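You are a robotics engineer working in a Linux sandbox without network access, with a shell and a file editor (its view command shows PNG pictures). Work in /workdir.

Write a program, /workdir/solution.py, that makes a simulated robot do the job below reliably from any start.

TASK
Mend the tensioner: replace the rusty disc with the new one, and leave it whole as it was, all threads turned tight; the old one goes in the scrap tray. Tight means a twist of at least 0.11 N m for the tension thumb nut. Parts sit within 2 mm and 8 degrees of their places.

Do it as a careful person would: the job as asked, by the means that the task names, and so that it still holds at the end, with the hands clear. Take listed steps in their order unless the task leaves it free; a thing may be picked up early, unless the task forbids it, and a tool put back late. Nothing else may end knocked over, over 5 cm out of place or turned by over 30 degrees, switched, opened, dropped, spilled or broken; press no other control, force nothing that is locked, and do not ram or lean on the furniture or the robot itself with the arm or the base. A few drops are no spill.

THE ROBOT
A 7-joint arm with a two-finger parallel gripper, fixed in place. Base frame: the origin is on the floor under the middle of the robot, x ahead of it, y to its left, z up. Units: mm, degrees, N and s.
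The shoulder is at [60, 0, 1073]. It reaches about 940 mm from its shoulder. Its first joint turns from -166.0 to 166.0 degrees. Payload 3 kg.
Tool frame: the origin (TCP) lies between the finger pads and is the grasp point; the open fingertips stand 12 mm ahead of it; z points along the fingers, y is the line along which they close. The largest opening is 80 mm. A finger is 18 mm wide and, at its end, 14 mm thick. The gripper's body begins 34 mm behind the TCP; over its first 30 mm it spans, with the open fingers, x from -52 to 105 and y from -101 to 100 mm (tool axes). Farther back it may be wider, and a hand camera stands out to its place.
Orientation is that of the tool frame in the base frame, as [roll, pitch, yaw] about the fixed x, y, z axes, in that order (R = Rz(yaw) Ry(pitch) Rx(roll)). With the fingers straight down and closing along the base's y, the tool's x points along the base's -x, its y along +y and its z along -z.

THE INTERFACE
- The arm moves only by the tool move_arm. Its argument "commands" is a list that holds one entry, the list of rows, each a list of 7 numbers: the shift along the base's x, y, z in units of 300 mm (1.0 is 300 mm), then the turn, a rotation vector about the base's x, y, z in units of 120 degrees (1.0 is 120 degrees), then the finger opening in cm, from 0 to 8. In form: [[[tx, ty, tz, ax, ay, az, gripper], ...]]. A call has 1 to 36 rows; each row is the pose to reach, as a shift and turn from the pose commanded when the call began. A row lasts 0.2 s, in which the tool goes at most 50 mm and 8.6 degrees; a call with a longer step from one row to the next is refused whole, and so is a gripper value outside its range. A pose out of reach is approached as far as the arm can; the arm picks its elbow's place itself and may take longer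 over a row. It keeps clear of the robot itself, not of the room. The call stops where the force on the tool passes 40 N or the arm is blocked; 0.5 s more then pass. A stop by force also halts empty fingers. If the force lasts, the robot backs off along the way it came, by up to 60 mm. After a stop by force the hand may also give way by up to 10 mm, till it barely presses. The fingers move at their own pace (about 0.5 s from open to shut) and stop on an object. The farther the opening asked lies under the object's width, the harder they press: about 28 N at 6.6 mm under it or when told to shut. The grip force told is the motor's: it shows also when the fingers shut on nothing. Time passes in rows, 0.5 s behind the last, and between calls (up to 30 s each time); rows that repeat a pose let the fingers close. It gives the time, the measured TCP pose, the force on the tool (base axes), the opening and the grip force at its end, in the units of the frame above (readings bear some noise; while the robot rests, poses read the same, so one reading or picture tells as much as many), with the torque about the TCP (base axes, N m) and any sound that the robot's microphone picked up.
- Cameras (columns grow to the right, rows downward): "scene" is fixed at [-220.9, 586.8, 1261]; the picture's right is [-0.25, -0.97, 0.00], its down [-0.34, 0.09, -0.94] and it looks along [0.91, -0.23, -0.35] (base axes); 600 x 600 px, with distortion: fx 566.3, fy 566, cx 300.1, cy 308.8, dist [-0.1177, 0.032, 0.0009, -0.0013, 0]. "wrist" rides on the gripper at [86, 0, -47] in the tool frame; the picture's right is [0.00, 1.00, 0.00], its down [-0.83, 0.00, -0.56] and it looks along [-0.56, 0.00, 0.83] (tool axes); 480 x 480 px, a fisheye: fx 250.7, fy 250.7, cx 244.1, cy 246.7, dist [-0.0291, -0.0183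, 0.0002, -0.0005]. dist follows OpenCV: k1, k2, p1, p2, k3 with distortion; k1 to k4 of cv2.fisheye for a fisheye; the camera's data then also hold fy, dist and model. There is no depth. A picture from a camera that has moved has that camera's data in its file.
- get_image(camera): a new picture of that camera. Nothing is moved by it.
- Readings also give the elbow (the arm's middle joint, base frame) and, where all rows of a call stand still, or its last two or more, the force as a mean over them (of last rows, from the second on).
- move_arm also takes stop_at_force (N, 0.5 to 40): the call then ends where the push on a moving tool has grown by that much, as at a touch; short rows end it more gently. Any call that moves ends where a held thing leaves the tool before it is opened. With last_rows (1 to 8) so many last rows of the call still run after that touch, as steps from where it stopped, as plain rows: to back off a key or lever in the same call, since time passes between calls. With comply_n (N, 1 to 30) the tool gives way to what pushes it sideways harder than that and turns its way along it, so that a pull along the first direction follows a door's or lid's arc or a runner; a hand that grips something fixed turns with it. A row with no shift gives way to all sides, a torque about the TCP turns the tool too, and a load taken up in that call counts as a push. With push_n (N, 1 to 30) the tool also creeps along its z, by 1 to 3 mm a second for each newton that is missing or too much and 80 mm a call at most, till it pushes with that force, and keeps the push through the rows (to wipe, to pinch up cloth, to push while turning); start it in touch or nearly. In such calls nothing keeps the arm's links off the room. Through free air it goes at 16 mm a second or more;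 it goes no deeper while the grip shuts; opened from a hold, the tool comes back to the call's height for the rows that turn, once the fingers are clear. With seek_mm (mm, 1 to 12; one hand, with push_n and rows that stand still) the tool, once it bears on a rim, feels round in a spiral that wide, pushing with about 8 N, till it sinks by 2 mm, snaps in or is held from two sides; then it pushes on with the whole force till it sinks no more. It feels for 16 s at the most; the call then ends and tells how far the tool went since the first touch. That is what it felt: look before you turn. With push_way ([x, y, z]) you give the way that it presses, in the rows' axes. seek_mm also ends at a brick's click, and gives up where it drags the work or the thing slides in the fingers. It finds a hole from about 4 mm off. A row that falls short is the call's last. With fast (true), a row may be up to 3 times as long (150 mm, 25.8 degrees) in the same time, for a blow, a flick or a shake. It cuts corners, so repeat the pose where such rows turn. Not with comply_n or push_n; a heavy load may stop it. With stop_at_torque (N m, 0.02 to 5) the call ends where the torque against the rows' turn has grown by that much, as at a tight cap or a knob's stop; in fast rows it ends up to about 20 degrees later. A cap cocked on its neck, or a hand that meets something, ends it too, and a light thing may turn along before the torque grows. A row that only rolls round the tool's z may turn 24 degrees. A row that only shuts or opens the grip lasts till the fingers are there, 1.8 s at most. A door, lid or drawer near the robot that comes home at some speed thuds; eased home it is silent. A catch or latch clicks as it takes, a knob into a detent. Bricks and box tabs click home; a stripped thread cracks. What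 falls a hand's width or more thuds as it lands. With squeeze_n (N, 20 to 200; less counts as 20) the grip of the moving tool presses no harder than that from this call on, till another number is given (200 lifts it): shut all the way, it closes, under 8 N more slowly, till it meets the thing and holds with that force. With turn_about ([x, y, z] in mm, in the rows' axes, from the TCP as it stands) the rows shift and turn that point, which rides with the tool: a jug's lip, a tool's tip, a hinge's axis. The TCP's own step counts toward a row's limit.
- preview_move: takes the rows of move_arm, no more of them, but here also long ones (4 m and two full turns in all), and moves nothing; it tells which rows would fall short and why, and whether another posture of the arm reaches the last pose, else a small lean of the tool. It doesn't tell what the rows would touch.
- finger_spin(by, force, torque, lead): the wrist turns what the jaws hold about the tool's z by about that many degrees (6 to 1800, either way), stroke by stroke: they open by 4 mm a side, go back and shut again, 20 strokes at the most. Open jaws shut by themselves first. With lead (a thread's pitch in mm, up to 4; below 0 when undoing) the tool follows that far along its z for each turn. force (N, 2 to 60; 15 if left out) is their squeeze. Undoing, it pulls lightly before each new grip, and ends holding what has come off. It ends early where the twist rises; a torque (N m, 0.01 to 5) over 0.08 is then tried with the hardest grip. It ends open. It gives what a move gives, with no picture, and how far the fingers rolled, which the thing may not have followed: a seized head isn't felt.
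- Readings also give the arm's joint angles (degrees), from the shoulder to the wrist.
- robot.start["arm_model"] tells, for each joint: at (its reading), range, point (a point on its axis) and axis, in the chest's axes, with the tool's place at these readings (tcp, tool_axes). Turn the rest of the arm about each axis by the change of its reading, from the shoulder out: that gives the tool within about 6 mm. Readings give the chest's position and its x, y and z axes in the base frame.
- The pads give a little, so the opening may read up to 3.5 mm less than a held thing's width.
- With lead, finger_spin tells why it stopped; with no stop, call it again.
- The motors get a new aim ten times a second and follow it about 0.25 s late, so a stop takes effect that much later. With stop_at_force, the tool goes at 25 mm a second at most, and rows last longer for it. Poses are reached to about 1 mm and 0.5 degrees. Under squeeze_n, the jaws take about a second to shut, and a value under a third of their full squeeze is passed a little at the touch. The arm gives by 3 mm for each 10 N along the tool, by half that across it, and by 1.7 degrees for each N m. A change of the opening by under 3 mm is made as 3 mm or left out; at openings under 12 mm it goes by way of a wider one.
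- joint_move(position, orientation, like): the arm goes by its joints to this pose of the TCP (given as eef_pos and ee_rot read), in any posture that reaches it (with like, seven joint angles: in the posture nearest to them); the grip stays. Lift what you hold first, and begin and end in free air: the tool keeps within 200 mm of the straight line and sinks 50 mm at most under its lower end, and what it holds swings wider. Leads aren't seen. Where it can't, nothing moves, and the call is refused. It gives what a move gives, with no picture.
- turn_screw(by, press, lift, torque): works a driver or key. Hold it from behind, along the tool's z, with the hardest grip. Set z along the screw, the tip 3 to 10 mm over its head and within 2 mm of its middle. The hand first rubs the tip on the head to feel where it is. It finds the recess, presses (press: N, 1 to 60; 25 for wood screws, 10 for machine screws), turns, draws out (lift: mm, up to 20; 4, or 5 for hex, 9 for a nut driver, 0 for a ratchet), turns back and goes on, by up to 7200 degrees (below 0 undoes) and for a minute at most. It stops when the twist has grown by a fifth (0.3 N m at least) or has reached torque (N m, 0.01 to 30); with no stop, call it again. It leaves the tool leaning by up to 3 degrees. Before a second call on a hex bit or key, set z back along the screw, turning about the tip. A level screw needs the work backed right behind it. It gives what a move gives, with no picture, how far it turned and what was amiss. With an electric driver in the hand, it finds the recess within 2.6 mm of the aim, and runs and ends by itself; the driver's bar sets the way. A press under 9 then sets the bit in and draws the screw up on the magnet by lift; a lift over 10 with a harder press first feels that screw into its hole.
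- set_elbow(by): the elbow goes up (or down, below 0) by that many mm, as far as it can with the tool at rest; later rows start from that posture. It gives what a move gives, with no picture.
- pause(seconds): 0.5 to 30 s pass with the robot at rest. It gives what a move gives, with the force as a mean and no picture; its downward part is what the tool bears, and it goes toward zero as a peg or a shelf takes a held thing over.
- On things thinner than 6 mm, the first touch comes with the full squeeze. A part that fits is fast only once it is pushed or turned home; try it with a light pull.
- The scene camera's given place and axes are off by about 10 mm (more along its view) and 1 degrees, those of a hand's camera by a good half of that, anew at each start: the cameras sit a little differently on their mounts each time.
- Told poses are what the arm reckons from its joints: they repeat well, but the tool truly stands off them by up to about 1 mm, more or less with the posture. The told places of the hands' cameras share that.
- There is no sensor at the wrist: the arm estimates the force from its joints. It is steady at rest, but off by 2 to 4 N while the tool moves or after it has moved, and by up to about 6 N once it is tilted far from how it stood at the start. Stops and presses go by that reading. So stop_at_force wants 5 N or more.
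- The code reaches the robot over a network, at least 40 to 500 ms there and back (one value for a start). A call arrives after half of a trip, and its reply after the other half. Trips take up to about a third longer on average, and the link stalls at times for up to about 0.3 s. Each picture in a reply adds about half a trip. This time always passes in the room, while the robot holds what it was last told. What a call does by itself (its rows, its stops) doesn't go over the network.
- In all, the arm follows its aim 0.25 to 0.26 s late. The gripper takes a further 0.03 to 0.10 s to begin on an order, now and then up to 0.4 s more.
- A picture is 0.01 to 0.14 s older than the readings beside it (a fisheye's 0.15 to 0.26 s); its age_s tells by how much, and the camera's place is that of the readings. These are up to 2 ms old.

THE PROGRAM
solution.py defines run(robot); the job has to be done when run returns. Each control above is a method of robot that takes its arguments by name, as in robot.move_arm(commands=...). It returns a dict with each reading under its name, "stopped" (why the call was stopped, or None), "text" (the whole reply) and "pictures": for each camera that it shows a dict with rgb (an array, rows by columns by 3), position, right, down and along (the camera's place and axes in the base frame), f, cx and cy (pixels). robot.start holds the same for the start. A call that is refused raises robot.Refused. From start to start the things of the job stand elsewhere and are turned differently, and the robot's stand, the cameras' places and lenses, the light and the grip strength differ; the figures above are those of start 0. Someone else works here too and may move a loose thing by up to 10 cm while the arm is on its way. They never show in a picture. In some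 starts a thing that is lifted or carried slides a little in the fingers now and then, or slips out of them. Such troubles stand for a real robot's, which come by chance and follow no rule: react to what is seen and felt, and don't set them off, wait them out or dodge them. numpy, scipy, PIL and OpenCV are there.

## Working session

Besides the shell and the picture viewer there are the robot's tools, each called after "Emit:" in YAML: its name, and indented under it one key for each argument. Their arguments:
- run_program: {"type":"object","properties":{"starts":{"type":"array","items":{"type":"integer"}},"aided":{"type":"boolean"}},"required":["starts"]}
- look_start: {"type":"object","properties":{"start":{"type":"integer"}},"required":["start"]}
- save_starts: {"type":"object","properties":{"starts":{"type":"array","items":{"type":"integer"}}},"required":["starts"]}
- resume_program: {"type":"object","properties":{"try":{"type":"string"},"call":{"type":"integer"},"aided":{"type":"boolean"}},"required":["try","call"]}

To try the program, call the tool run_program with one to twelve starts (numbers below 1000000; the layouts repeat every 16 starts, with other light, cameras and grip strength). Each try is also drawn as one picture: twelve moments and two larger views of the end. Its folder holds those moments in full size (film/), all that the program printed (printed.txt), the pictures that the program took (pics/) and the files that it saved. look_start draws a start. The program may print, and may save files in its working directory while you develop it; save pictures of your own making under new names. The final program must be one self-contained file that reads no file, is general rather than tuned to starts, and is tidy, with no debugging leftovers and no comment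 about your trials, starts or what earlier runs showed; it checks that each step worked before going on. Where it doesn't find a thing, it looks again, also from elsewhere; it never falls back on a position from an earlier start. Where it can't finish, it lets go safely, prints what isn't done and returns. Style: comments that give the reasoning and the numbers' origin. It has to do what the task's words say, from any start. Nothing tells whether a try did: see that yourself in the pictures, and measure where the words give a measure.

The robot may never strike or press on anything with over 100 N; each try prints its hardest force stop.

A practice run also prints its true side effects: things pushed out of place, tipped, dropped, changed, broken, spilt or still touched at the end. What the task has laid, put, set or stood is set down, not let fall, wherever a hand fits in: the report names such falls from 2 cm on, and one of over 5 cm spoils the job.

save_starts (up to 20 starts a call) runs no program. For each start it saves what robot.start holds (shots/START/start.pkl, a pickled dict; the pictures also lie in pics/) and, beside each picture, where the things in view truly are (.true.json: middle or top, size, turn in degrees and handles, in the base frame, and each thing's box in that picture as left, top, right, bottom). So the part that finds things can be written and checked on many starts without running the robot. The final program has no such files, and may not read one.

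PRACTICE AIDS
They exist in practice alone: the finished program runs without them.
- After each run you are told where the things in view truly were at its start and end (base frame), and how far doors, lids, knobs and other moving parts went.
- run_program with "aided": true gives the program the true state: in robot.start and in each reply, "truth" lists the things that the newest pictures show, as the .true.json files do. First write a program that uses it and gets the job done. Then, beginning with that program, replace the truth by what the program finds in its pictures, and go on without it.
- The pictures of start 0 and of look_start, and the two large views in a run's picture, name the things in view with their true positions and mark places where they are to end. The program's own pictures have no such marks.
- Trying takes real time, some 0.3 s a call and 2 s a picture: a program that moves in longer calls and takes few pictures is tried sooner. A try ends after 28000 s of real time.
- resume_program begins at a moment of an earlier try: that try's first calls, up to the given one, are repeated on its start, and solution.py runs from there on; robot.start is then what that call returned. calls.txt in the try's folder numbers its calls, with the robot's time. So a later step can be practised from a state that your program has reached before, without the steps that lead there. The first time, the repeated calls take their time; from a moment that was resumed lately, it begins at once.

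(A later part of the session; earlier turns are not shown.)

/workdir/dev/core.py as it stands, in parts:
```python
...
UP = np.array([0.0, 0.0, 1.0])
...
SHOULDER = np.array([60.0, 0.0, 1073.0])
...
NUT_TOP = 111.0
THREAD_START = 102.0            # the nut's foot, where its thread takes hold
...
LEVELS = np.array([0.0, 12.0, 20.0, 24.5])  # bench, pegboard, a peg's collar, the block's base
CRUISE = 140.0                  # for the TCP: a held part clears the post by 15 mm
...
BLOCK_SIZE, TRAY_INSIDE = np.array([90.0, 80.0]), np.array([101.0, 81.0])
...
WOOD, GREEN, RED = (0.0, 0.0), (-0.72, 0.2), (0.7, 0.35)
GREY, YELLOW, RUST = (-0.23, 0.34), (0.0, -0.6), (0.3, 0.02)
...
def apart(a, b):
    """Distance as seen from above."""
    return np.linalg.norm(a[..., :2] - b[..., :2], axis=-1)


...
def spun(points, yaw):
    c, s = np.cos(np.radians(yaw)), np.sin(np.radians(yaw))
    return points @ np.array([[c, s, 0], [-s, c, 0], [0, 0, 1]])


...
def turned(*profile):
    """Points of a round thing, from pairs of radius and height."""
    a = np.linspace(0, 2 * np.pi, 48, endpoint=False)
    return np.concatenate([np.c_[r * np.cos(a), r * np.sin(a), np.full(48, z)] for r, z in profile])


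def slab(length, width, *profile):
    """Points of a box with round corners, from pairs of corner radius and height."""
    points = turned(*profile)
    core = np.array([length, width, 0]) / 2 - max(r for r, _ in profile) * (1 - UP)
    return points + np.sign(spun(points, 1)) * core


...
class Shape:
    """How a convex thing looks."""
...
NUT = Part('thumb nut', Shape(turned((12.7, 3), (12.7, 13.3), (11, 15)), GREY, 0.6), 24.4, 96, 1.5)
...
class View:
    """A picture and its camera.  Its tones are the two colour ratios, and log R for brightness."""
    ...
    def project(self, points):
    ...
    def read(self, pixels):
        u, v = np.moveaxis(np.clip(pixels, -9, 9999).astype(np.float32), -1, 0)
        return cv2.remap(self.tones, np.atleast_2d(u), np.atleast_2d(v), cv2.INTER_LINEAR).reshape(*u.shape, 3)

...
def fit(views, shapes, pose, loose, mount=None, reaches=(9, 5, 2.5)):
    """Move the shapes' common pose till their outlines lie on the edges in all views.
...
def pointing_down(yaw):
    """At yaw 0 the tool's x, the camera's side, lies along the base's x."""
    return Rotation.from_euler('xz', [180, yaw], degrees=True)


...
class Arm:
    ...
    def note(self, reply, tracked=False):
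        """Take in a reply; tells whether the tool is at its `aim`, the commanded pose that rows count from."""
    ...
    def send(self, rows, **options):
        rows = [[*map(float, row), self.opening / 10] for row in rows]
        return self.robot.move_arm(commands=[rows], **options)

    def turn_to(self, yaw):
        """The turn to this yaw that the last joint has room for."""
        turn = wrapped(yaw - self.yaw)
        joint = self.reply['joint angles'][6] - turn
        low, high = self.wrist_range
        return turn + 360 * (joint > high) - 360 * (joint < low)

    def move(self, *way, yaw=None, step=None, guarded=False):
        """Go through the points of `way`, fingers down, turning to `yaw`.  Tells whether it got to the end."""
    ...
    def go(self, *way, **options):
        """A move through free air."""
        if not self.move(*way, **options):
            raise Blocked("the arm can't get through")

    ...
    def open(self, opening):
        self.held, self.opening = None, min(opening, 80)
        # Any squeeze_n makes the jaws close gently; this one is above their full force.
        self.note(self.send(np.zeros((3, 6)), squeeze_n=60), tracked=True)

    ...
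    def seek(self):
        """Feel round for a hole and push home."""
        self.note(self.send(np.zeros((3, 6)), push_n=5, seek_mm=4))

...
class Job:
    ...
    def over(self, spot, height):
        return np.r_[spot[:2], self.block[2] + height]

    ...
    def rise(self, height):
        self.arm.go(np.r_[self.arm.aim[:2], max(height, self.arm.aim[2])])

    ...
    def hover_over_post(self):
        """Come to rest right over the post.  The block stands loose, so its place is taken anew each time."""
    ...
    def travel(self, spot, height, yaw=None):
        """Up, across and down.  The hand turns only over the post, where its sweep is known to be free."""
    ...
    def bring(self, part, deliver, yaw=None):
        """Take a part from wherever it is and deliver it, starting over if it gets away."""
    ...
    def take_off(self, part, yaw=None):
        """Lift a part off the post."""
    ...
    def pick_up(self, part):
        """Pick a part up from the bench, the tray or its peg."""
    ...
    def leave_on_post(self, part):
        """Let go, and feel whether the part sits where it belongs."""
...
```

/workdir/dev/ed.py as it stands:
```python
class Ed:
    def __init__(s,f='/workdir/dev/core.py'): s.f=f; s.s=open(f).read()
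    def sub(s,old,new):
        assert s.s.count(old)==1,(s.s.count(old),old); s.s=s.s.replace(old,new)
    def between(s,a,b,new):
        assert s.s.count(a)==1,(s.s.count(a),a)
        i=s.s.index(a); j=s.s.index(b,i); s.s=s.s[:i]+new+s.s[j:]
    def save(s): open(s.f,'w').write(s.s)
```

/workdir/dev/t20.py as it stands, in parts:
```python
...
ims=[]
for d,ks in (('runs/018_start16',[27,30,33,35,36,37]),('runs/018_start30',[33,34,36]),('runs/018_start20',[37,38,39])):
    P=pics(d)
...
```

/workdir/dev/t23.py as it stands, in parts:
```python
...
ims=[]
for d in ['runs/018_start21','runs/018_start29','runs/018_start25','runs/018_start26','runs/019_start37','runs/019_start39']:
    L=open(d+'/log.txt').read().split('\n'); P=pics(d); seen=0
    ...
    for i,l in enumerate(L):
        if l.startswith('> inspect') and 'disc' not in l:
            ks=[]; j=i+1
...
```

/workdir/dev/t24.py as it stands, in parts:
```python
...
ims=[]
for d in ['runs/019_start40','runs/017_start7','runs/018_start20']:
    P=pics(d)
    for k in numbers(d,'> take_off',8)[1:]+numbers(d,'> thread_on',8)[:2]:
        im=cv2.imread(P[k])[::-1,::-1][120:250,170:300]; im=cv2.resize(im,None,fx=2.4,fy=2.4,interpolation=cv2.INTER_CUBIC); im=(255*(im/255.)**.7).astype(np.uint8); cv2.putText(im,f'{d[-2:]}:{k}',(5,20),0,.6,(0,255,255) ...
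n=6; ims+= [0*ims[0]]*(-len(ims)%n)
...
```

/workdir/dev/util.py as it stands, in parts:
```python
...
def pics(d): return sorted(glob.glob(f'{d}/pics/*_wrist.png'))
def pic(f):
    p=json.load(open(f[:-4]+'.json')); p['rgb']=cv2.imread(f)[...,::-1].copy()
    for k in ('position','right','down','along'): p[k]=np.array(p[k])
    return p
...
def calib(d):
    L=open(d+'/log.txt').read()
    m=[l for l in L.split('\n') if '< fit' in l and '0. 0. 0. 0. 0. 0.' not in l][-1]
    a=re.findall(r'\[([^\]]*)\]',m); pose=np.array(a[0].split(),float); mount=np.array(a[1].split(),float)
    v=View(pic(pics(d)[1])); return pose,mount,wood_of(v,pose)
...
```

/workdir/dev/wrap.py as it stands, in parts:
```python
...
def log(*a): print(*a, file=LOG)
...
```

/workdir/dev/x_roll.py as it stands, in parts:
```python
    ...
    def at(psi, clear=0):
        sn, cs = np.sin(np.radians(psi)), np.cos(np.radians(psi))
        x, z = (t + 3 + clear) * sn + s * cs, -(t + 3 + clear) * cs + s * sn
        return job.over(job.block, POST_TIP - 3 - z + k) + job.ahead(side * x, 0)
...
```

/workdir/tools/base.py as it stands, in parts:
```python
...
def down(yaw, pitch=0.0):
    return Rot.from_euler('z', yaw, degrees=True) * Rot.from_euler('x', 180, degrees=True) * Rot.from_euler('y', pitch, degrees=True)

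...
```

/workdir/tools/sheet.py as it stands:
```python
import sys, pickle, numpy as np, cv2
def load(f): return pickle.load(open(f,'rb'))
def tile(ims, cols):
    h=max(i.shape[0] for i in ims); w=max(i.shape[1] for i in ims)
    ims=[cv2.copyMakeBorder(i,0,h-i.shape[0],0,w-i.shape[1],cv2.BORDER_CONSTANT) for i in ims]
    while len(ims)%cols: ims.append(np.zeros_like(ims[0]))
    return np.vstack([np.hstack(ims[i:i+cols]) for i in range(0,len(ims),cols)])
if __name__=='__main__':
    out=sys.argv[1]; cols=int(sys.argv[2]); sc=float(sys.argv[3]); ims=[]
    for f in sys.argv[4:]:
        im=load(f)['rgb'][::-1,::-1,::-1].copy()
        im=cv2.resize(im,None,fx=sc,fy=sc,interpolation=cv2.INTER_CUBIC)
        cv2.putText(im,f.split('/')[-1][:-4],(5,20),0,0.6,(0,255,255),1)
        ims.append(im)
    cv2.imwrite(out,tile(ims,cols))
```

```bash
cd /workdir; cat dev/util.py dev/x_roll.py dev/grid.py; for s in 16 21 25 26 29 30; do echo "== $s"; grep -n -E "DROP|T (spring|nut|disc|new).*tilt ([1-9][0-9]|1[0-9][0-9])" runs/018_start$s/log.txt | grep -v "T new.*tilt 1[78]" | cut -c1-130 | head -8; done
```

```text
import sys; sys.path.insert(0,'dev'); sys.path.insert(0,'tools')
from core import *
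import pickle,glob,time,json,re
from sheet import tile,load
np.set_printoptions(precision=2,suppress=True,linewidth=200)
def pics(d): return sorted(glob.glob(f'{d}/pics/*_wrist.png'))
def pic(f):
    p=json.load(open(f[:-4]+'.json')); p['rgb']=cv2.imread(f)[...,::-1].copy()
    for k in ('position','right','down','along'): p[k]=np.array(p[k])
    return p
def draw(v,shapes,pose,reach=3,sc=1,half=None,gamma=1):
    im=cv2.resize(v.camera['rgb'][...,::-1].copy(),None,fx=sc,fy=sc,interpolation=cv2.INTER_CUBIC); im=(255*(im/255.)**gamma).astype(np.uint8)
    for shape in shapes:
        for p in v.project(placed(v.outline(shape,pose,72),pose)): cv2.circle(im,tuple(((p+.5)*sc).astype(int)),1,(0,255,255),-1)
        for p in v.edges(shape,pose,reach)[1]: cv2.circle(im,tuple(((p+.5)*sc).astype(int)),1,(255,0,255),-1)
    if half:
        k=(np.mean([v.project(placed(s.points,pose)).mean(0) for s in shapes],0)*sc).astype(int); im=cv2.copyMakeBorder(im,half,half,half,half,0)[k[1]:k[1]+2*half,k[0]:k[0]+2*half]
    return im[::-1,::-1].copy()
def wood_of(v,pose):
    around=v.read(v.project(turned((70,0),(85,0),(100,0))+pose[:3]))[:,:2]; return WOOD_TONE+np.median(around[np.linalg.norm(around,axis=1)<.2],0)
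def calib(d):
    L=open(d+'/log.txt').read()
    m=[l for l in L.split('\n') if '< fit' in l and '0. 0. 0. 0. 0. 0.' not in l][-1]
    a=re.findall(r'\[([^\]]*)\]',m); pose=np.array(a[0].split(),float); mount=np.array(a[1].split(),float)
    v=View(pic(pics(d)[1])); return pose,mount,wood_of(v,pose)
def numbers(d,after,k=6):
    L=open(d+'/log.txt').read().split('\n'); out=[]
    for i,l in enumerate(L):
        if l.startswith(after):
            q=[int(x.split()[-1]) for x in L[i:i+k] if ' picture ' in x]; out+=q[:1]
    return out
def truth(job, name, tag=''):
    job.robot.pause(seconds=0.5); r = job.robot.get_image(camera='wrist')
    best = None
    for t in r.get('truth') or []:
        if 'centre' in t and name in t['name'] and (best is None or apart(np.array(t['centre']), job.arm.position) < apart(np.array(best['centre']), job.arm.position)): best = t
        if t['name'] == 'tensioner block' and tag and t['tilt']: log('   TB', t['centre'], t['yaw'], t['tilt'])
    if best: log('   TT', tag, best['name'], np.array(best['centre']) - job.arm.position, {k: v for k, v in best.items() if k in ('yaw', 'tilt', 'centre')})
    return best
def stroke(job, name, k, t, s, a0, a1, side=1):
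    a = job.arm
    def at(psi, clear=0):
        sn, cs = np.sin(np.radians(psi)), np.cos(np.radians(psi))
        x, z = (t + 3 + clear) * sn + s * cs, -(t + 3 + clear) * cs + s * sn
        return job.over(job.block, POST_TIP - 3 - z + k) + job.ahead(side * x, 0)
    a.go(job.over(at(a0, 4), CRUISE), at(a0, 4), step=8)
    for psi in np.linspace(a0, a1, 5):
        ok = a.move(at(psi), step=1.5, guarded=True); truth(job, name, f'psi {psi}')
    a.move(job.over(a.aim, CRUISE), step=8); truth(job, name, 'after')
def grab(job, part, foot, yaw, tips):
    a = job.arm; a.open(part.width + PLAY); job.travel(foot, 60, yaw); a.feel_down(job.over(foot, FINGERTIP + tips), 3); a.grip(part); a.held = part
    job.hang = FINGERTIP; job.lies.pop(part, None); job.hover_over_post()
def put(job, part, spot, name):
    a = job.arm; job.travel(spot, 50); a.feel_down(job.over(spot, 8), 2, expected=job.block[2] + 16); truth(job, name, 'down'); a.open(a.width + 10); a.go(job.over(spot, 83))
    t = truth(job, name, 'put'); return t
def views(job, t, name):
    for yaw in job.yaw, job.yaw + 60:
        job.travel(np.array(t['centre']), CRUISE, yaw); log('SHOT', name); truth(job, name)
        job.arm.go(job.over(np.array(t['centre']), 83)); truth(job, name)
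def trial(job):
    a = job.arm; job.survey()
    def spring():
        spot = job.lies[SPRING].copy()
        grab(job, SPRING, spot, job.yaw, 0); stroke(job, 'spring', 11, 1, 7, 0, 75); t = put(job, SPRING, spot, 'spring'); views(job, t, 'spring')
        grab(job, SPRING, np.array(t['centre']) - job.ahead(5, 0), job.yaw, 4); stroke(job, 'spring', 6.6, 1, 7, -100, -5, -1); t = put(job, SPRING, spot, 'spring')
        job.lies[SPRING] = spot
    def disc():
        spot = job.lies[DISC].copy()
        for tips, k in (2.5, 10.5), (0, 11), (0, 8):
            log('DISC', tips)
            t = truth(job, 'zz')
            grab(job, DISC, spot, job.yaw, tips); stroke(job, 'disc', k, 2, 12, 0, 85); stroke(job, 'disc', k, 2, 12, -95, -5); t = put(job, DISC, spot, 'disc'); spot[:2] = t['centre'][:2]
    for f in spring, disc:
        try: f()
        except Exception: log(traceback.format_exc()[-200:]); a.open(45); job.rise(job.block[2] + CRUISE)
    a.go(job.over(a.aim, CRUISE))
import sys; sys.path.insert(0,'dev')
from util import *
d=sys.argv[1]; P=pics(d); a,b=int(sys.argv[2]),int(sys.argv[3])
ims=[]
for k,f in list(enumerate(P))[a:b]:
    im=cv2.resize(cv2.imread(f)[::-1,::-1][60:220,155:315],None,fx=2,fy=2,interpolation=cv2.INTER_CUBIC); cv2.putText(im,f[-13:-10],(5,20),0,.6,(0,255,255),1); ims.append(im)
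n=6; ims+= [0*ims[0]]*(-len(ims)%n)
cv2.imwrite('view/a.png',np.vstack([np.hstack(ims[i:i+n]) for i in range(0,len(ims),n)]))
== 16
258:      DROP good disc near [-176.6   -8.   123.3]
== 21
179:      DROP spring near [-102.7  -30.3  140. ]
182:      T spring [491. 585. 829.] yaw 137.0 tilt 100
183:      T spring [474. 588. 828.] yaw -119.0 tilt 101
== 25
190:      T spring [424. 463. 832.] yaw -27.0 tilt 163
== 26
226:      DROP spring near [-219.    22.8  106.7]
330:      DROP good disc near [ -0.   -0.2 140. ]
703:      DROP spring near [-73.    7.5 140. ]
796:      DROP thumb nut near [  0.   0. 140.]
798:      T nut [542. 428. 853.] yaw -97.0 tilt 180
== 29
134:      DROP thumb nut near [ -0.9   0.2 140. ]
136:      T nut [509. 650. 930.] yaw 163.0 tilt 37
203:      DROP spring near [  -7.4 -106.4   90. ]
206:      T spring [505. 511. 830.] yaw 36.0 tilt 93
208:      T spring [501. 511. 828.] yaw 116.0 tilt 101
== 30
144:      T nut [567. 427. 835.] yaw -57.0 tilt 113
147:      T nut [553. 415. 827.] yaw -55.0 tilt 180
178:      T nut [549. 407. 827.] yaw -55.0 tilt 180
206:      DROP spring near [  0.2  -0.1 130.3]
261:      DROP washer near [  0.   -0.1 112.5]
280:      DROP washer near [-120.   -34.9  140. ]
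349:      DROP good disc near [-26.7 -47.6 140.1]
```

```bash
cd /workdir; export OMP_NUM_THREADS=1; cat > dev/t25.py <<'EOF'
from util import *
# crops around the TCP's footprint in inspect pictures
def crops(d, what, n=8):
    L=open(d+'/log.txt').read().split('\n'); out=[]; cur=None
    for l in L:
        if l.startswith('> '): cur=l
        m=re.search(r'picture (\d+)',l)
        if m and cur.startswith('> inspect '+what): out.append(int(m[1]))
    return out
ims=[]
for d,what in (('runs/018_start30','thumb'),('runs/018_start26','thumb'),('runs/018_start21','spring'),('runs/018_start25','spring'),('runs/018_start29','spring'),('runs/019_start40','thumb')):
    P=pics(d); ks=crops(d,what); print(d,ks); pose,mount,wood=calib(d)
    for k in ks[-4:]:
        v=View(pic(P[k]),wood,mount); cam=v.camera
        tcp=cam['position']-86*(-cam['down']*0.83-0.56*cam['along'])
        c=v.project(np.r_[tcp[:2],828]).astype(int)
        im=cv2.copyMakeBorder(cam['rgb'][...,::-1].copy(),60,60,60,60,0)[c[1]+20:c[1]+100,c[0]+20:c[0]+100][::-1,::-1]
        im=cv2.resize(im,None,fx=2.5,fy=2.5,interpolation=cv2.INTER_CUBIC); im=(255*(im/255.)**0.7).astype(np.uint8); cv2.putText(im,f'{d[-2:]}:{k}',(3,15),0,.5,(0,255,255),1); ims.append(im)
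n=8; ims+=[0*ims[0]]*(-len(ims)%n)
cv2.imwrite('view/a.png',np.vstack([np.hstack(ims[i:i+n]) for i in range(0,len(ims),n)]))
EOF
python3 dev/t25.py; grep -E "T spring" runs/018_start25/log.txt | tail -3;  grep -E "T nut" runs/018_start26/log.txt | tail -3
```

```text
runs/018_start30 [14, 15, 17, 18]
runs/018_start26 [15, 16, 74, 75, 86, 87, 88, 89, 94, 95, 96, 97]
runs/018_start21 [18, 19, 20, 21, 22, 23, 24, 25, 26, 27, 28, 31, 32, 33, 34, 35, 36, 37, 38, 39, 40, 41, 42, 45, 46, 47, 48, 49, 50, 51, 52, 53, 54, 57, 58, 59, 60, 61, 62, 63, 64, 65, 66, 67, 68, 69]
runs/018_start25 [19, 20, 21, 22, 23, 24, 25, 26, 27, 28, 29, 30, 31, 32, 33, 34, 37, 38, 39, 40, 41, 42, 43, 44, 45, 46, 47, 48, 49, 52, 53, 54, 55, 56, 57, 58, 59, 60, 61, 62, 63, 64, 67, 68, 69, 70, 71, 72, 73, 74, 75, 76, 77, 78, 79]
runs/018_start29 [19, 20, 21, 22, 23, 24, 25, 26, 27, 28, 29, 30, 33, 34, 35, 36, 37, 38, 39, 40, 41, 42, 45, 46, 47, 48, 49, 50, 51, 52, 53, 54, 57, 58, 59, 60, 61, 62, 63, 64, 65, 66, 67]
runs/019_start40 [15, 16, 48, 49]
      T spring [506. 435. 907.] yaw -45.0 tilt 0
      T spring [424. 463. 832.] yaw -27.0 tilt 163
      T nut [576. 435. 929.] yaw -44.0 tilt 0
      T nut [406. 420. 827.] yaw -45.0 tilt 0
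      T nut [542. 428. 853.] yaw -97.0 tilt 180
```

View /workdir/view/a.png

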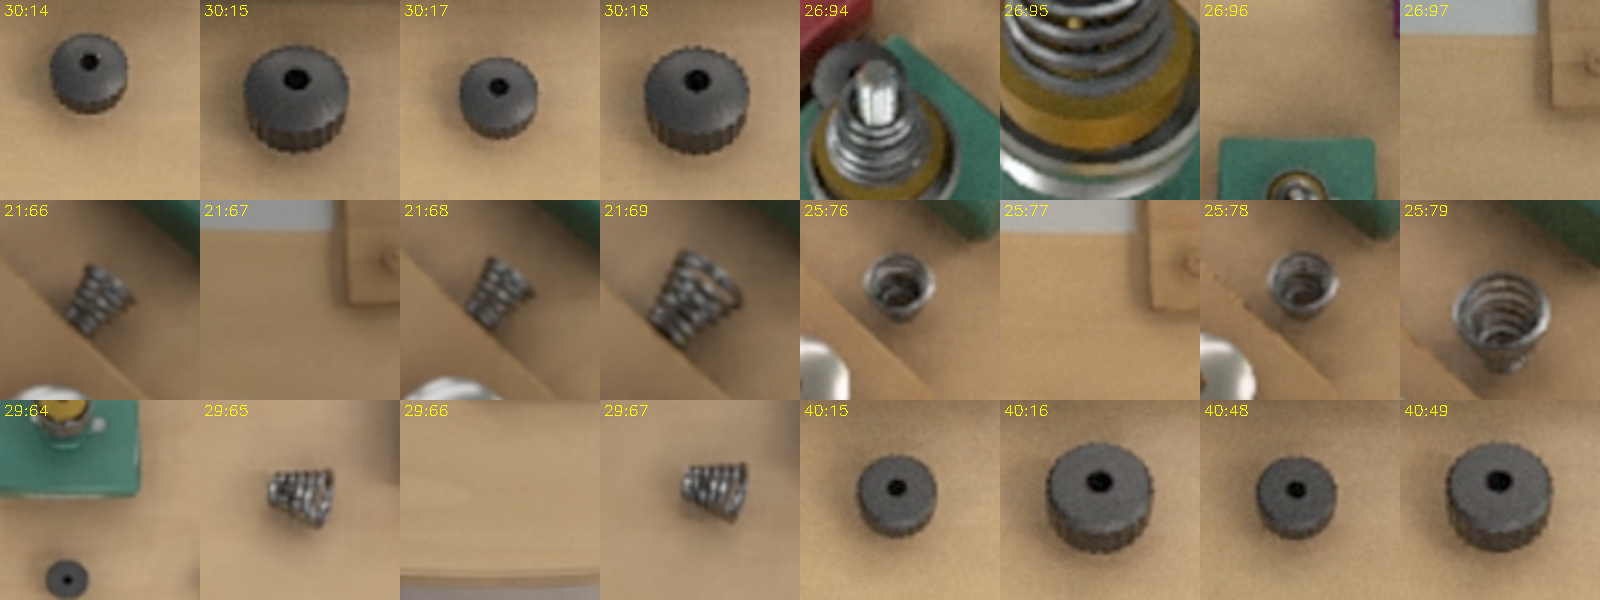

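```bash
cd /workdir; export OMP_NUM_THREADS=1
cat > /tmp/e.py <<'EOF'
import sys; sys.path.insert(0,'/workdir/dev')
from ed import Ed
e=Ed()
# leaning
e.sub('''def pointing_down(yaw):
    """At yaw 0 the tool's x, the camera's side, lies along the base's x."""
    return Rotation.from_euler('xz', [180, yaw], degrees=True)''','''def pointing_down(yaw, lean=0.0):
    """At yaw 0 the tool's x, the camera's side, lies along the base's x.  A lean raises that side."""
    return Rotation.from_euler('xyz', [180, -lean, yaw], degrees=True)''')
e.sub('''        self.held = None
        self.note(robot.start)''','''        self.held, self.lean = None, 0.0
        self.note(robot.start)''')
e.sub('''    def move(self, *way, yaw=None, step=None, guarded=False):
        """Go through the points of `way`, fingers down, turning to `yaw`.  Tells whether it got to the end."""
''','''    def move(self, *way, yaw=None, lean=None, step=None, guarded=False):
        """Go through the points of `way`, turning to `yaw` and `lean`.  Tells whether it got to the end."""
''')
e.sub('''        count = max(len(points) - 1, int(np.ceil(abs(turn) / 7)), 1)
''','''        lean_now, self.lean = -self.reply['ee_rot'][1], self.lean if lean is None else lean
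        count = max(len(points) - 1, int(np.ceil(np.hypot(turn, self.lean - lean_now) / 7)), 1)
''')
e.sub('''            facings = [pointing_down(yaw_now + turn * share) for share in shares[rows]]
''','''            facings = [pointing_down(yaw_now + turn * share, lean_now + (self.lean - lean_now) * share)
                       for share in shares[rows]]
''')
# pushing before seeking
e.sub('''    def seek(self):
        """Feel round for a hole and push home."""
        self.note(self.send(np.zeros((3, 6)), push_n=5, seek_mm=4))
''','''    def push(self, **options):
        """Press down lightly, till the part sinks no more."""
        self.note(self.send(np.zeros((5, 6)), push_n=5, **options))
''')
e.sub('''            if self.arm.position[2] > home[2] + slack + 1.5:
                self.arm.seek()
''','''            # A push alone often gets it over the tip; feeling round for the hole then would only drag the block.
            for options in {}, {'seek_mm': 4}:
                if self.arm.position[2] > home[2] + slack + 1.5:
                    self.arm.push(**options)
''')
e.sub('''        self.arm.go(self.over(self.block, self.arm.position[2] - self.block[2] + 5))
''','''        self.arm.move(self.over(self.block, self.arm.position[2] - self.block[2] + 5))
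''')
e.sub('''                held = self.arm.held or (self.pick_up(part) if part in self.lies else self.take_off(part, yaw))
                if held and deliver(part):
                    return
''','''                if part in self.lies:
                    self.pick_up(part)
                elif not self.arm.held and deliver == self.thread_on:       # it may be in its place already
                    self.hover_over_post()
                    if self.leave_on_post(part):
                        return
                elif not self.arm.held:
                    self.take_off(part, yaw)
                if self.arm.held and deliver(part):
                    return
''')
e.sub('''            self.nut_foot = np.clip(top - NUT_TOP + NUT.seat, NUT.seat, THREAD_START)
''','''            self.nut_foot = np.clip(top - NUT_TOP + NUT.seat, NUT.seat, THREAD_START)
            self.bring(NUT, self.set_aside)
''')
e.save()
EOF
python3 /tmp/e.py
cat > dev/x_prev.py <<'EOF'

def trial(job):
    a = job.arm; a.open(45); job.rise(job.block[2] + CRUISE); job.travel(job.block, CRUISE)
    bearing = np.degrees(np.arctan2(*(job.block[:3] - SHOULDER)[1::-1])); log('bearing', bearing, job.yaw, a.reply['joint angles'])
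    first = True
    for rel in (-105, -90, 0, 90, 105, 120, 135, 150, 165):
        line = []
        for dist in (480, 560, 640, 720):
            for lean in ((45, 55) if rel else (-21, -25)):
                spot = np.r_[SHOULDER[:2], job.block[2]] + spun(np.array([dist, 0., 0]), bearing); y = bearing + 180 + rel
                y0 = a.yaw; t = a.turn_to(y)
                poses = [(a.aim, y0 + t * s, 0) for s in (0.25, 0.5, 0.75, 1)] + [(job.over(spot, CRUISE), y, 0)] + [(job.over(spot, CRUISE), y, lean * s) for s in (0.25, 0.5, 0.75, 1)] + [(job.over(spot, h), y, lean) for h in (100, 60, 24)]
                rows = [[*map(float, (p - a.aim) / 300), *map(float, (pointing_down(yy, l) * a.facing.inv()).as_rotvec(degrees=True) / 120), 4.5] for p, yy, l in poses]
                r = job.robot.r.preview_move(commands=[rows]); txt = r['text']
                if first: log(r.keys(), txt); first = False
                line.append((dist, lean, txt))
        for l in line: log('P', rel, l[0], l[1], l[2].replace('\n', ' ')[:260])
EOF
python3 dev/mk.py runs/019_start40 142 dev/x_prev.py
```

```text
[505.9, 648.1, 820.7, 135.2] [566.7, 526.7, 820.7, 133.4] {'NEW': [391.8, 706.7, 840.7], 'NUT': [442.9, 585.0, 820.7], 'SPRING': [385.3, 612.6, 820.7], 'WASHER': [449.5, 521.5, 820.7], 'DISC': [329.9, 655.7, 820.7]}
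```

Emit:
resume_program:
  try: "019_start40"
  call: 142
  aided: true

```text
start 40: the program ran to its end; ended at 395 s after 75 calls; force stops 0; side effects: none; picture: runs/024_start40/film.png
truly, at the start (base frame, mm): disc middle [391.0, 705.0, 842.0], turned -45.0 degrees; disc middle [506.0, 647.0, 889.0], turned -45.0 degrees; release washer middle [506.0, 647.0, 895.0], turned -45.0 degrees; beehive spring middle [506.0, 647.0, 907.0], turned -45.0 degrees; tension thumb nut middle [506.0, 647.0, 923.0], turned -45.0 degrees; rusty disc middle [506.0, 647.0, 884.0], turned -45.0 degrees; scrap tray top [566.0, 525.0, 824.0], turned -47.0 degrees; scrap tray middle [566.0, 525.0, 832.0], turned -47.0 degrees; tensioner leaflet middle [821.0, 295.0, 953.0], turned -47.0 degrees
truly, at the end (base frame, mm): disc middle [391.0, 705.0, 842.0], turned -45.0 degrees; disc middle [329.0, 654.0, 822.0], turned -45.0 degrees; release washer middle [449.0, 520.0, 823.0], turned -44.0 degrees; beehive spring middle [385.0, 612.0, 829.0], turned -45.0 degrees; tension thumb nut middle [442.0, 583.0, 827.0], turned -44.0 degrees; rusty disc middle [506.0, 647.0, 884.0], turned -45.0 degrees; scrap tray top [566.0, 525.0, 824.0], turned -47.0 degrees; tensioner block middle [505.0, 647.0, 874.0], turned -45.0 degrees; scrap tray middle [566.0, 525.0, 832.0], turned -47.0 degrees; pegboard middle [371.0, 767.0, 833.0], turned -45.0 degrees; belt pack middle [742.0, 700.0, 875.0], turned -39.0 degrees; belt pack middle [742.0, 700.0, 853.0], turned -42.0 degrees; belt pack middle [742.0, 700.0, 831.0], turned -45.0 degrees; polythene tube middle [318.0, 955.0, 820.0], its own corners [[194.0, 937.0, 820.0], [301.0, 831.0, 820.0], [442.0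, 972.0, 820.0], [336.0, 1078.0, 820.0]], 100% lying open; belt pack middle [870.0, 573.0, 831.0], turned -49.0 degrees
```

```bash
cd /workdir; head -12 runs/024_start40/log.txt | cut -c1-400; grep "^P" runs/024_start40/log.txt | cut -c1-200 | sed -E 's/the arm//' | awk '{k=$5" "$6" "$7" "$8" "$9" "$10" "$11" "$12" "$13" "$14" "$15" "$16; print $2,$3,$4,k}' | head -75
```

```text
      T new [391. 705. 842.] yaw -45.0 tilt 180
      T disc [329. 654. 822.] yaw -45.0 tilt 0
      T washer [449. 520. 823.] yaw -44.0 tilt 0
      T spring [385. 612. 829.] yaw -45.0 tilt 0
      T nut [442. 583. 827.] yaw -44.0 tilt 0
      T rusty [506. 647. 884.] yaw -45.0 tilt 180
      T board [371. 767. 833.] yaw -45.0 tilt 0
      T block [505. 647. 874.] yaw -45.0 tilt 0
      T tray [566. 525. 832.] yaw -47.0 tilt 0
    #1 t=388.1 move_a 3 {'squeeze_n': 60} p=[329.9, 656.0, 903.8] r=[179.9, -0.1, -134.4] w=45.3 F=[-0.1, 1.0, -0.4] Tz=0.06  
    #2 t=389.3 move_a 3  p=[330.3, 655.9, 960.4] r=[-179.7, 0.2, -134.4] w=45.3 F=[0.0, 1.0, 0.5] Tz=-0.08  
    #3 t=391.2 move_a 7  p=[505.5, 648.0, 960.1] r=[-179.7, 0.1, -134.4] w=45.3 F=[0.8, 0.7, 0.1] Tz=0.03  
-105 480 45 every row is in reach       
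-105 480 55 every row is in reach       
-105 560 45 every row is in reach       
-105 560 55 every row is in reach       
-105 640 45 every row is in reach       
-105 640 55 every row is in reach       
-105 720 45 every row is in reach       
-105 720 55 every row is in reach       
-90 480 45 every row is in reach       
-90 480 55 every row is in reach       
-90 560 45 every row is in reach       
-90 560 55 every row is in reach       
-90 640 45 every row is in reach       
-90 640 55 every row is in reach       
-90 720 45 every row is in reach       
-90 720 55 every row is in reach       
0 480 -21 every row is in reach       
0 480 -25 every row is in reach       
0 560 -21 every row is in reach       
0 560 -25 every row is in reach       
0 640 -21 every row is in reach       
0 640 -25 every row is in reach       
0 720 -21 every row is in reach       
0 720 -25 every row is in reach       
90 480 45 every row is in reach       
90 480 55 every row is in reach       
90 560 45 every row is in reach       
90 560 55 every row is in reach       
90 640 45 every row is in reach       
90 640 55 every row is in reach       
90 720 45 every row is in reach       
90 720 55 every row is in reach       
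105 480 45 every row is in reach       
105 480 55 every row is in reach       
105 560 45 every row is in reach       
105 560 55 every row is in reach       
105 640 45 every row is in reach       
105 640 55 every row is in reach       
105 720 45 every row is in reach       
105 720 55 every row is in reach       
120 480 45 every row is in reach       
120 480 55 every row is in reach       
120 560 45 every row is in reach       
120 560 55 every row is in reach       
120 640 45 every row is in reach       
120 640 55 every row is in reach       
120 720 45 every row is in reach       
120 720 55 every row is in reach       
135 480 45 every row is in reach       
135 480 55 every row is in reach       
135 560 45 every row is in reach       
135 560 55 every row is in reach       
135 640 45 every row is in reach       
135 640 55 every row is in reach       
135 720 45 every row is in reach       
135 720 55 every row is in reach       
150 480 45 every row is in reach       
150 480 55 every row is in reach       
150 560 45 every row is in reach       
150 560 55 every row is in reach       
150 640 45 every row is in reach       
150 640 55 every row is in reach       
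150 720 45 every row is in reach       
150 720 55 every row is in reach       
165 480 45 every row is in reach       
165 480 55 every row is in reach       
165 560 45 every row is in reach       
165 560 55 every row is in reach       
165 640 45 every row is in reach       
165 640 55 every row is in reach       
165 720 45 every row is in reach       
165 720 55 every row is in reach       
```

```bash
cd /workdir; export OMP_NUM_THREADS=1; cat > /tmp/e.py <<'EOF'
import sys; sys.path.insert(0,'/workdir/dev')
from ed import Ed
e=Ed()
e.between('''@dataclass(eq=False)
class Part:''','''# ---------------------------------------------------------------- seeing''','''@dataclass(eq=False)
class Part:
    name: str
    shapes: dict                # by its tilt in each way that it can lie; 0 is as it sits in the stack
    width: float                # as the jaws read it
    seat: float                 # its foot in the stack, above the bench
    bite: float                 # fingertips above its foot, so that they miss the part below


@dataclass
class Find:
    """How a part lies."""
    foot: np.ndarray
    tilt: float
    heading: float              # of its top, if it is on its side
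    match: float


def resting(points, colour, dark, tilts):
    """A part's shapes, with its top tipped towards x.  On its side, its foot is the place to grip it at."""
    shapes = {}
    for tilt in tilts:
        tipped = Rotation.from_euler('y', tilt, degrees=True).apply(points)
        low, high = tipped.min(0), tipped.max(0)
        # 4 mm off the middle, so that the pads cover the spring's widest coil.
        shapes[tilt] = Shape(tipped - [(low[0] + high[0]) / 2 - 4 * (0 < tilt < 180), 0, low[2]], colour, dark)
    return shapes


BLOCK = Shape(slab(*BLOCK_SIZE, (3, 0), (3, 21.5), (2.6, 23), (1.5, 24.1), (0.1, 24.5)), GREEN, lowest=20)
TRAY = Shape(slab(109, 89, (5.3, 2), (7, 22)), RED)
DOME_UP, HOLLOW_UP = turned((16.1, 1.5), (9, 5)), turned((16.3, 5))

NUT = Part('thumb nut', resting(turned((5, 0), (12.7, 3), (12.7, 13.3), (11, 15)), GREY, 0.6, (0, 90, 180)),
           24.4, 96, 1.5)
SPRING = Part('spring', resting(turned((9.5, 0), (9.5, 1.5), (5.7, 18)), GREY, 0.2, (0, 102, 180)), 18.5, 78, 1.0)
WASHER = Part('washer', resting(turned((12.1, 0), (12.1, 6)), YELLOW, 0, (0, 90)), 22.4, 72, 1.0)
DISC = Part('good disc', {0: Shape(HOLLOW_UP, GREY), 180: Shape(DOME_UP, GREY)}, 29.6, 67, 0.7)
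RUSTY = Part('rusty disc', {0: Shape(DOME_UP, RUST, 0.3), 180: Shape(HOLLOW_UP, RUST, 0.3)}, 29.6, 62, -0.3)
NEW = Part('new disc', {0: Shape(DOME_UP, GREY), 180: Shape(HOLLOW_UP, GREY)}, 29.6, 62, -0.3)
NUT_ON_POST = Shape(NUT.shapes[0].points + NUT.seat * UP, GREY, 0.6)
TENSIONER = [BLOCK, NUT_ON_POST]


''')
e.save()
EOF
python3 /tmp/e.py
cat > dev/t26.py <<'EOF'
"""collect (dir, part, two inspect pictures, spot) and evaluate all postures"""
from util import *
from multiprocessing import Pool
N={'thumb nut':NUT,'spring':SPRING,'washer':WASHER,'good disc':DISC,'new disc':NEW,'rusty disc':RUSTY}
def cases(d):
    L=open(d+'/log.txt').read().split('\n'); out=[]; cur=None
    for l in L:
        m=re.match(r'> inspect (thumb nut|spring|washer|good disc|new disc|rusty disc) \[([^\]]*)\]',l)
        if m: cur=[m[1],np.array(m[2].split(),float),[],False]; out.append(cur); continue
        if l.startswith('> '): cur=None
        m=re.search(r'picture (\d+)',l)
        if m and cur and len(cur[2])<2: cur[2].append(int(m[1]))
        if '< inspect' in l and cur: cur[3]=True; cur=None
    return [c for c in out if len(c[2])==2]
def chain(views,shape,guess,side,z0):
    pose,_,_=fit(views[:1],[shape],guess,[1,1,0,side],reaches=(12,6))
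    pose,_,m1=fit(views[:1],[shape],pose,[1,1,1,side],reaches=(6,3))
    if not -12<pose[2]-z0<35: return pose,m1,0,0
    pose,_,_=fit(views,[shape],pose,[1,1,1,side],reaches=(14,7,4,2.5)); z=pose[2]
    levels=z0+np.r_[LEVELS,4]; level=levels[np.abs(levels-pose[2]).argmin()]
    if abs(level-pose[2])<4: pose[2]=level
    pose,_,m=fit(views[1:],[shape],pose,[1,1,0,side],reaches=(6,2.5))
    return pose,m1,m,z-z0
def shade(view,pose):
    rings=turned(*[(r,14) for r in (7,8,9)]).reshape(-1,48,3)
    light=view.read(view.project(rings+pose[:3]))[...,2].mean(0)
    return light.std()
def job(d):
    P=pics(d); pose,mount,wood=calib(d); out=[]; seen=[]
    for name,spot,ks,ok in cases(d):
        if name not in sys.argv[1].split(','): continue
        if any(n==name and apart(spot,s)<8 for n,s in seen) and not ok: continue
        seen.append((name,spot))
        views=[View(pic(P[k]),wood,mount) for k in ks]; part=N[name]; s=f'{d[5:]} {name[:6]} {ks} {"ok" if ok else "--"}'
        for tilt,shape in part.shapes.items():
            side=0<tilt<180
            r=max((chain(views,shape,np.r_[spot[:3],y],side,pose[2]) for y in (range(0,360,60) if side else [0])),key=lambda r:r[2])
            s+=f' | {tilt}: {r[1]:.2f} {r[2]:.2f} z{r[3]:.1f}'+(f' h{r[0][3]%360:.0f}' if side else '')
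            if part is NUT and not side: s+=f' sh{shade(views[1],r[0]):.3f}'
        out.append(s)
    return out
if __name__=='__main__':
    ds=[d for a in sys.argv[2:] for d in sorted(glob.glob(a))]
    with Pool(4) as p:
        for o in p.imap(job,ds):
            for s in o: print(s)
EOF
nproc; time python3 dev/t26.py "thumb nut" 'runs/018_start30' 'runs/018_start26' 'runs/019*' | cut -c1-170; python3 dev/t26.py "spring" 'runs/018_start2[159]' 'runs/019_start3[2-6]' | cut -c1-170
```

```text
1
018_start30 thumb  [14, 15] ok | 0: 1.00 1.00 z-0.3 sh0.231 | 90: 0.51 0.67 z-0.0 h15 | 180: 1.00 1.00 z1.1 sh0.219
018_start30 thumb  [17, 18] ok | 0: 1.00 1.00 z-0.9 sh0.236 | 90: 0.65 0.65 z-3.0 h45 | 180: 1.00 1.00 z0.4 sh0.221
018_start26 thumb  [15, 16] ok | 0: 1.00 0.97 z-0.2 sh0.052 | 90: 0.69 0.71 z-1.5 h44 | 180: 1.00 1.00 z1.1 sh0.051
018_start26 thumb  [74, 75] ok | 0: 1.00 1.00 z-0.2 sh0.058 | 90: 0.69 0.67 z-2.9 h47 | 180: 1.00 1.00 z1.1 sh0.056
018_start26 thumb  [86, 87] -- | 0: 0.56 0.33 z18.6 sh0.366 | 90: 0.51 0.67 z49.1 h187 | 180: 0.56 0.28 z20.5 sh0.381
019_start32 thumb  [15, 16] ok | 0: 1.00 1.00 z-0.1 sh0.059 | 90: 0.54 0.82 z0.9 h222 | 180: 1.00 1.00 z1.3 sh0.060
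019_start32 thumb  [48, 49] ok | 0: 1.00 1.00 z-0.3 sh0.060 | 90: 0.54 0.78 z-0.9 h227 | 180: 1.00 1.00 z1.1 sh0.060
019_start33 thumb  [15, 16] ok | 0: 0.99 1.00 z0.1 sh0.047 | 90: 0.51 0.72 z0.3 h225 | 180: 0.99 1.00 z1.3 sh0.047
019_start33 thumb  [48, 49] ok | 0: 0.99 1.00 z0.5 sh0.047 | 90: 0.46 0.71 z0.7 h229 | 180: 0.99 1.00 z1.7 sh0.048
019_start34 thumb  [15, 16] ok | 0: 1.00 1.00 z-1.0 sh0.045 | 90: 0.67 0.72 z-4.8 h44 | 180: 1.00 1.00 z0.3 sh0.045
019_start34 thumb  [48, 49] ok | 0: 0.96 1.00 z-0.6 sh0.040 | 90: 0.78 0.71 z-5.2 h41 | 180: 0.96 1.00 z0.7 sh0.041
019_start35 thumb  [15, 16] ok | 0: 1.00 1.00 z-0.3 sh0.045 | 90: 0.74 0.68 z-3.3 h46 | 180: 1.00 1.00 z0.9 sh0.045
019_start35 thumb  [48, 49] ok | 0: 1.00 1.00 z-0.7 sh0.047 | 90: 0.71 0.67 z-1.9 h45 | 180: 1.00 1.00 z0.6 sh0.047
019_start36 thumb  [15, 16] ok | 0: 1.00 0.99 z-0.2 sh0.042 | 90: 0.50 0.71 z-0.6 h227 | 180: 1.00 1.00 z1.1 sh0.042
019_start36 thumb  [56, 57] ok | 0: 1.00 1.00 z-0.6 sh0.049 | 90: 0.51 0.72 z-0.7 h225 | 180: 1.00 1.00 z0.7 sh0.047
019_start37 thumb  [15, 16] ok | 0: 1.00 1.00 z0.0 sh0.050 | 90: 0.76 0.62 z-5.5 h46 | 180: 1.00 1.00 z1.3 sh0.048
019_start37 thumb  [50, 51] ok | 0: 0.97 1.00 z-0.2 sh0.050 | 90: 0.51 0.65 z-0.2 h22 | 180: 0.99 1.00 z1.1 sh0.048
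019_start37 thumb  [52, 53] ok | 0: 0.99 0.99 z-0.6 sh0.049 | 90: 0.53 0.65 z-0.7 h22 | 180: 1.00 1.00 z0.7 sh0.048
019_start38 thumb  [15, 16] ok | 0: 0.96 1.00 z0.4 sh0.052 | 90: 0.46 0.67 z-0.2 h223 | 180: 0.96 1.00 z1.6 sh0.052
019_start38 thumb  [54, 55] ok | 0: 1.00 1.00 z0.5 sh0.049 | 90: 0.50 0.69 z0.7 h222 | 180: 1.00 1.00 z1.8 sh0.049
019_start39 thumb  [14, 15] ok | 0: 1.00 1.00 z0.4 sh0.043 | 90: 0.64 0.67 z-3.6 h46 | 180: 1.00 1.00 z1.7 sh0.042
019_start39 thumb  [17, 18] ok | 0: 0.99 1.00 z0.2 sh0.047 | 90: 0.74 0.71 z-2.8 h43 | 180: 0.99 1.00 z1.6 sh0.046
019_start40 thumb  [15, 16] ok | 0: 1.00 1.00 z0.7 sh0.057 | 90: 0.76 0.68 z-2.0 h46 | 180: 1.00 1.00 z2.0 sh0.057
019_start40 thumb  [48, 49] ok | 0: 0.97 0.97 z0.1 sh0.059 | 90: 0.47 0.69 z0.0 h227 | 180: 0.97 0.99 z1.3 sh0.057
019_start41 thumb  [15, 16] ok | 0: 0.99 1.00 z0.4 sh0.050 | 90: 0.72 0.72 z-4.1 h43 | 180: 0.99 1.00 z1.7 sh0.050
019_start41 thumb  [50, 51] ok | 0: 0.96 1.00 z0.4 sh0.051 | 90: 0.49 0.69 z0.6 h224 | 180: 0.96 1.00 z1.7 sh0.050
019_start43 thumb  [15, 16] ok | 0: 1.00 0.99 z0.2 sh0.056 | 90: 0.49 0.65 z-0.3 h224 | 180: 1.00 0.99 z1.5 sh0.055
019_start43 thumb  [48, 49] ok | 0: 1.00 1.00 z0.0 sh0.053 | 90: 0.81 0.72 z-4.6 h44 | 180: 0.99 1.00 z1.3 sh0.050
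019_start44 thumb  [15, 16] ok | 0: 0.94 0.99 z0.0 sh0.054 | 90: 0.82 0.67 z-2.2 h50 | 180: 0.97 0.99 z1.3 sh0.053
019_start44 thumb  [48, 49] ok | 0: 1.00 0.97 z0.4 sh0.049 | 90: 0.74 0.67 z-2.6 h48 | 180: 1.00 0.99 z1.7 sh0.049
018_start21 spring [18, 19] -- | 0: 0.00 0.00 z0.0 | 102: 0.00 0.00 z0.0 h0 | 180: 0.00 0.00 z0.0
018_start21 spring [20, 21] -- | 0: 0.51 0.46 z2.1 | 102: 0.90 0.83 z-1.0 h140 | 180: 0.61 0.51 z-29.8
018_start25 spring [19, 20] -- | 0: 0.00 0.00 z0.0 | 102: 0.00 0.00 z0.0 h0 | 180: 0.00 0.00 z0.0
018_start25 spring [21, 22] -- | 0: 0.71 0.39 z-0.8 | 102: 0.62 0.74 z-0.4 h176 | 180: 0.81 0.86 z2.7
018_start29 spring [19, 20] -- | 0: 0.04 0.00 z0.0 | 102: 0.00 0.75 z6.7 h284 | 180: 0.00 0.00 z4.7
018_start29 spring [21, 22] -- | 0: 0.44 0.86 z0.6 | 102: 0.97 1.00 z-0.7 h114 | 180: 0.50 0.74 z-11.8
018_start29 spring [36, 37] -- | 0: 0.00 0.26 z-46.4 | 102: 0.00 0.32 z8.0 h125 | 180: 0.00 0.29 z8.0
019_start32 spring [19, 20] ok | 0: 1.00 0.99 z1.6 | 102: 0.76 0.99 z0.6 h45 | 180: 0.62 0.39 z-7.8
019_start32 spring [45, 46] ok | 0: 0.93 0.94 z1.2 | 102: 0.79 0.96 z0.9 h44 | 180: 0.69 0.39 z-11.1
019_start33 spring [19, 20] ok | 0: 1.00 0.93 z1.1 | 102: 0.74 1.00 z0.6 h48 | 180: 0.57 0.29 z-7.3
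019_start33 spring [45, 46] ok | 0: 0.99 0.93 z1.5 | 102: 0.75 0.97 z0.9 h47 | 180: 0.65 0.40 z-8.4
019_start34 spring [19, 20] ok | 0: 0.97 1.00 z2.2 | 102: 0.57 0.64 z-1.8 h155 | 180: 0.72 0.39 z-7.9
019_start34 spring [45, 46] ok | 0: 0.96 1.00 z2.1 | 102: 0.50 0.67 z-3.4 h155 | 180: 0.71 0.38 z-6.5
019_start35 spring [19, 20] ok | 0: 1.00 0.90 z1.3 | 102: 0.78 0.88 z-0.7 h43 | 180: 0.74 0.43 z-10.4
019_start35 spring [45, 46] ok | 0: 0.94 0.85 z0.6 | 102: 0.81 0.99 z-0.1 h46 | 180: 0.81 0.39 z-9.9
019_start36 spring [19, 20] ok | 0: 0.89 0.83 z3.1 | 102: 0.71 0.88 z0.4 h43 | 180: 0.68 0.35 z-8.4
019_start36 spring [53, 54] ok | 0: 0.94 0.88 z1.7 | 102: 0.74 0.96 z0.6 h46 | 180: 0.74 0.40 z-7.8
real	0m31.497s
user	0m59.897s
sys	0m0.992s
```

```bash
cd /workdir; awk '/^def real_run\(robot\): trial/{f=1} f' runs/021_start39/solution.py | cut -c1-220; grep -E "move_a" runs/021_start39/log.txt | cut -c1-190 | sed -n 8,32p
```

```text
def real_run(robot): trial(restored(robot))
def truth(job, tag):
    r = job.robot.get_image(camera='wrist')
    for t in r.get('truth') or []:
        if 'centre' in t and (np.linalg.norm(np.array(t['centre']) - job.arm.position) < 40 or t['name'] == 'tensioner block'): log('   TT', tag, t['name'], np.array(t['centre']) - job.arm.position if t['name'] != 'tensi
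def trial(job):
    a = job.arm; job.lies.pop('x', None); job.survey()
    foot = np.array([312.3, 580.8, job.block[2]])
    job.travel(foot, 60); a.feel_down(foot + (FINGERTIP + 20) * UP, 5)
    job.close_on(DISC, foot + (FINGERTIP - 5) * UP, foot[2] + FINGERTIP + 3)
    job.hang = a.position[2] - foot[2]
    job.hover_over_post(); truth(job, 'held')
    def at(c, h): return job.over(job.block, POST_TIP + job.hang - h) + job.ahead(c, 0)
    a.go(at(12, -8))
    for c, h in (12, 0), (12, 3), (12, 6), (11, 9), (9, 12), (8, 15), (7, 18), (6, 21), (6, 26):
        a.move(at(c, h), step=1.5); job.robot.pause(seconds=0.5); truth(job, f'{c} {h}')
    a.go(at(8, 26)); a.go(at(8, -25)); job.robot.pause(seconds=0.5); truth(job, 'up')
    spot = job.free_spot(DISC); yaw = job.yaw + 180
    a.go(job.over(job.block, 160), yaw=yaw); a.go(job.over(spot, 160)); a.go(job.over(spot, 160), lean=42)
    a.go(job.over(spot, 45), lean=42); truth(job, 'lean')
    a.feel_down(job.over(spot, 10), 2, lean=42); truth(job, 'down')
    a.open(45); job.robot.pause(seconds=1); truth(job, 'open')
    a.go(job.over(spot, 100), lean=42); a.go(job.over(spot, 140)); truth(job, 'end')
    #10 t=606.8 move_a 3 {'squeeze_n': 60} p=[312.1, 581.1, 832.2] r=[180.0, 0.0, -135.1] w=30.9 F=[-0.4, -0.8, -0.4] Tz=0.16  
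    #11 t=611.2 move_a 19  p=[505.7, 574.5, 959.9] r=[180.0, 0.0, -135.1] w=30.9 F=[-1.6, -0.7, -2.0] Tz=0.0  
    #15 t=614.0 move_a 2  p=[514.1, 583.8, 946.9] r=[180.0, 0.0, -135.1] w=30.9 F=[-1.7, -1.1, -2.5] Tz=0.01  
    #16 t=616.1 move_a 7  p=[514.2, 584.0, 939.7] r=[180.0, 0.0, -135.1] w=30.9 F=[-1.0, -0.5, -0.4] Tz=0.1  
    #19 t=619.0 move_a 4  p=[514.3, 583.9, 936.9] r=[180.0, 0.0, -135.1] w=30.9 F=[-0.9, 0.4, 0.7] Tz=0.12  
    #22 t=621.9 move_a 4  p=[514.1, 584.0, 933.3] r=[180.0, 0.0, -135.1] w=30.9 F=[-0.8, -0.5, -0.4] Tz=0.12  
    #25 t=624.7 move_a 4  p=[513.5, 583.2, 930.5] r=[180.0, 0.0, -135.1] w=30.9 F=[-0.4, -0.1, -0.7] Tz=0.05  
    #28 t=628.1 move_a 4  p=[512.3, 582.3, 927.2] r=[180.0, 0.0, -135.1] w=30.6 F=[-0.7, 0.7, -0.2] Tz=0.11  
    #31 t=631.1 move_a 4  p=[511.8, 580.9, 923.7] r=[180.0, 0.0, -135.1] w=30.6 F=[-0.7, 1.9, -0.2] Tz=0.05  
    #34 t=634.0 move_a 4  p=[511.2, 580.0, 921.3] r=[180.0, 0.0, -135.1] w=30.6 F=[0.3, 1.5, 0.0] Tz=0.06  
    #37 t=636.8 move_a 4  p=[510.2, 580.2, 917.7] r=[180.0, 0.0, -135.1] w=30.6 F=[-0.4, 1.7, -0.4] Tz=0.02  
    #40 t=639.9 move_a 5  p=[510.3, 580.0, 913.5] r=[180.0, 0.0, -135.1] w=30.6 F=[-1.0, -0.1, -0.9] Tz=0.1  
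    #43 t=642.4 move_a 2  p=[511.2, 581.4, 913.4] r=[180.0, 0.0, -135.1] w=30.6 F=[-0.9, 0.8, -0.9] Tz=0.03  
    #44 t=643.9 move_a 4  p=[511.3, 581.5, 964.4] r=[180.0, 0.0, -135.1] w=30.6 F=[-1.1, 0.3, -3.3] Tz=-0.03  
    #47 t=648.6 move_a 13  p=[506.2, 575.5, 979.3] r=[179.9, 0.0, -45.3] w=30.6 F=[-0.9, -0.4, -2.1] Tz=0.01  
    #48 t=652.0 move_a 13  p=[505.2, 575.1, 980.4] r=[-180.0, -0.1, 44.8] w=30.6 F=[-0.5, -0.8, -0.9] Tz=-0.13  
    #49 t=654.4 move_a 9  p=[428.7, 454.1, 979.4] r=[-180.0, -0.1, 44.7] w=30.6 F=[-0.8, -0.9, -0.7] Tz=0.04  
    #50 t=656.6 move_a 6  p=[427.8, 454.7, 979.2] r=[179.9, -41.9, 44.7] w=30.6 F=[0.7, -0.3, -1.0] Tz=0.18  
    #51 t=658.6 move_a 7  p=[427.8, 455.0, 864.6] r=[179.8, -42.0, 44.7] w=29.6 F=[0.2, -0.1, -1.4] Tz=0.09  
    #53 t=662.5 move_a 18 {'stop_at_force': 7.0} p=[428.1, 454.8, 840.8] r=[179.9, -41.9, 44.7] w=29.6 F=[0.8, -0.4, -2.0] Tz=0.08  stopped in row 15: the force on the tool changed by as muc
    #54 t=664.2 move_a 6 {'stop_at_force': 7.0} p=[427.5, 454.9, 839.7] r=[179.6, -42.0, 44.9] w=20.7 F=[-0.6, -0.5, 3.6] Tz=0.14  stopped in row 4: the force on the tool passed its limit at
```

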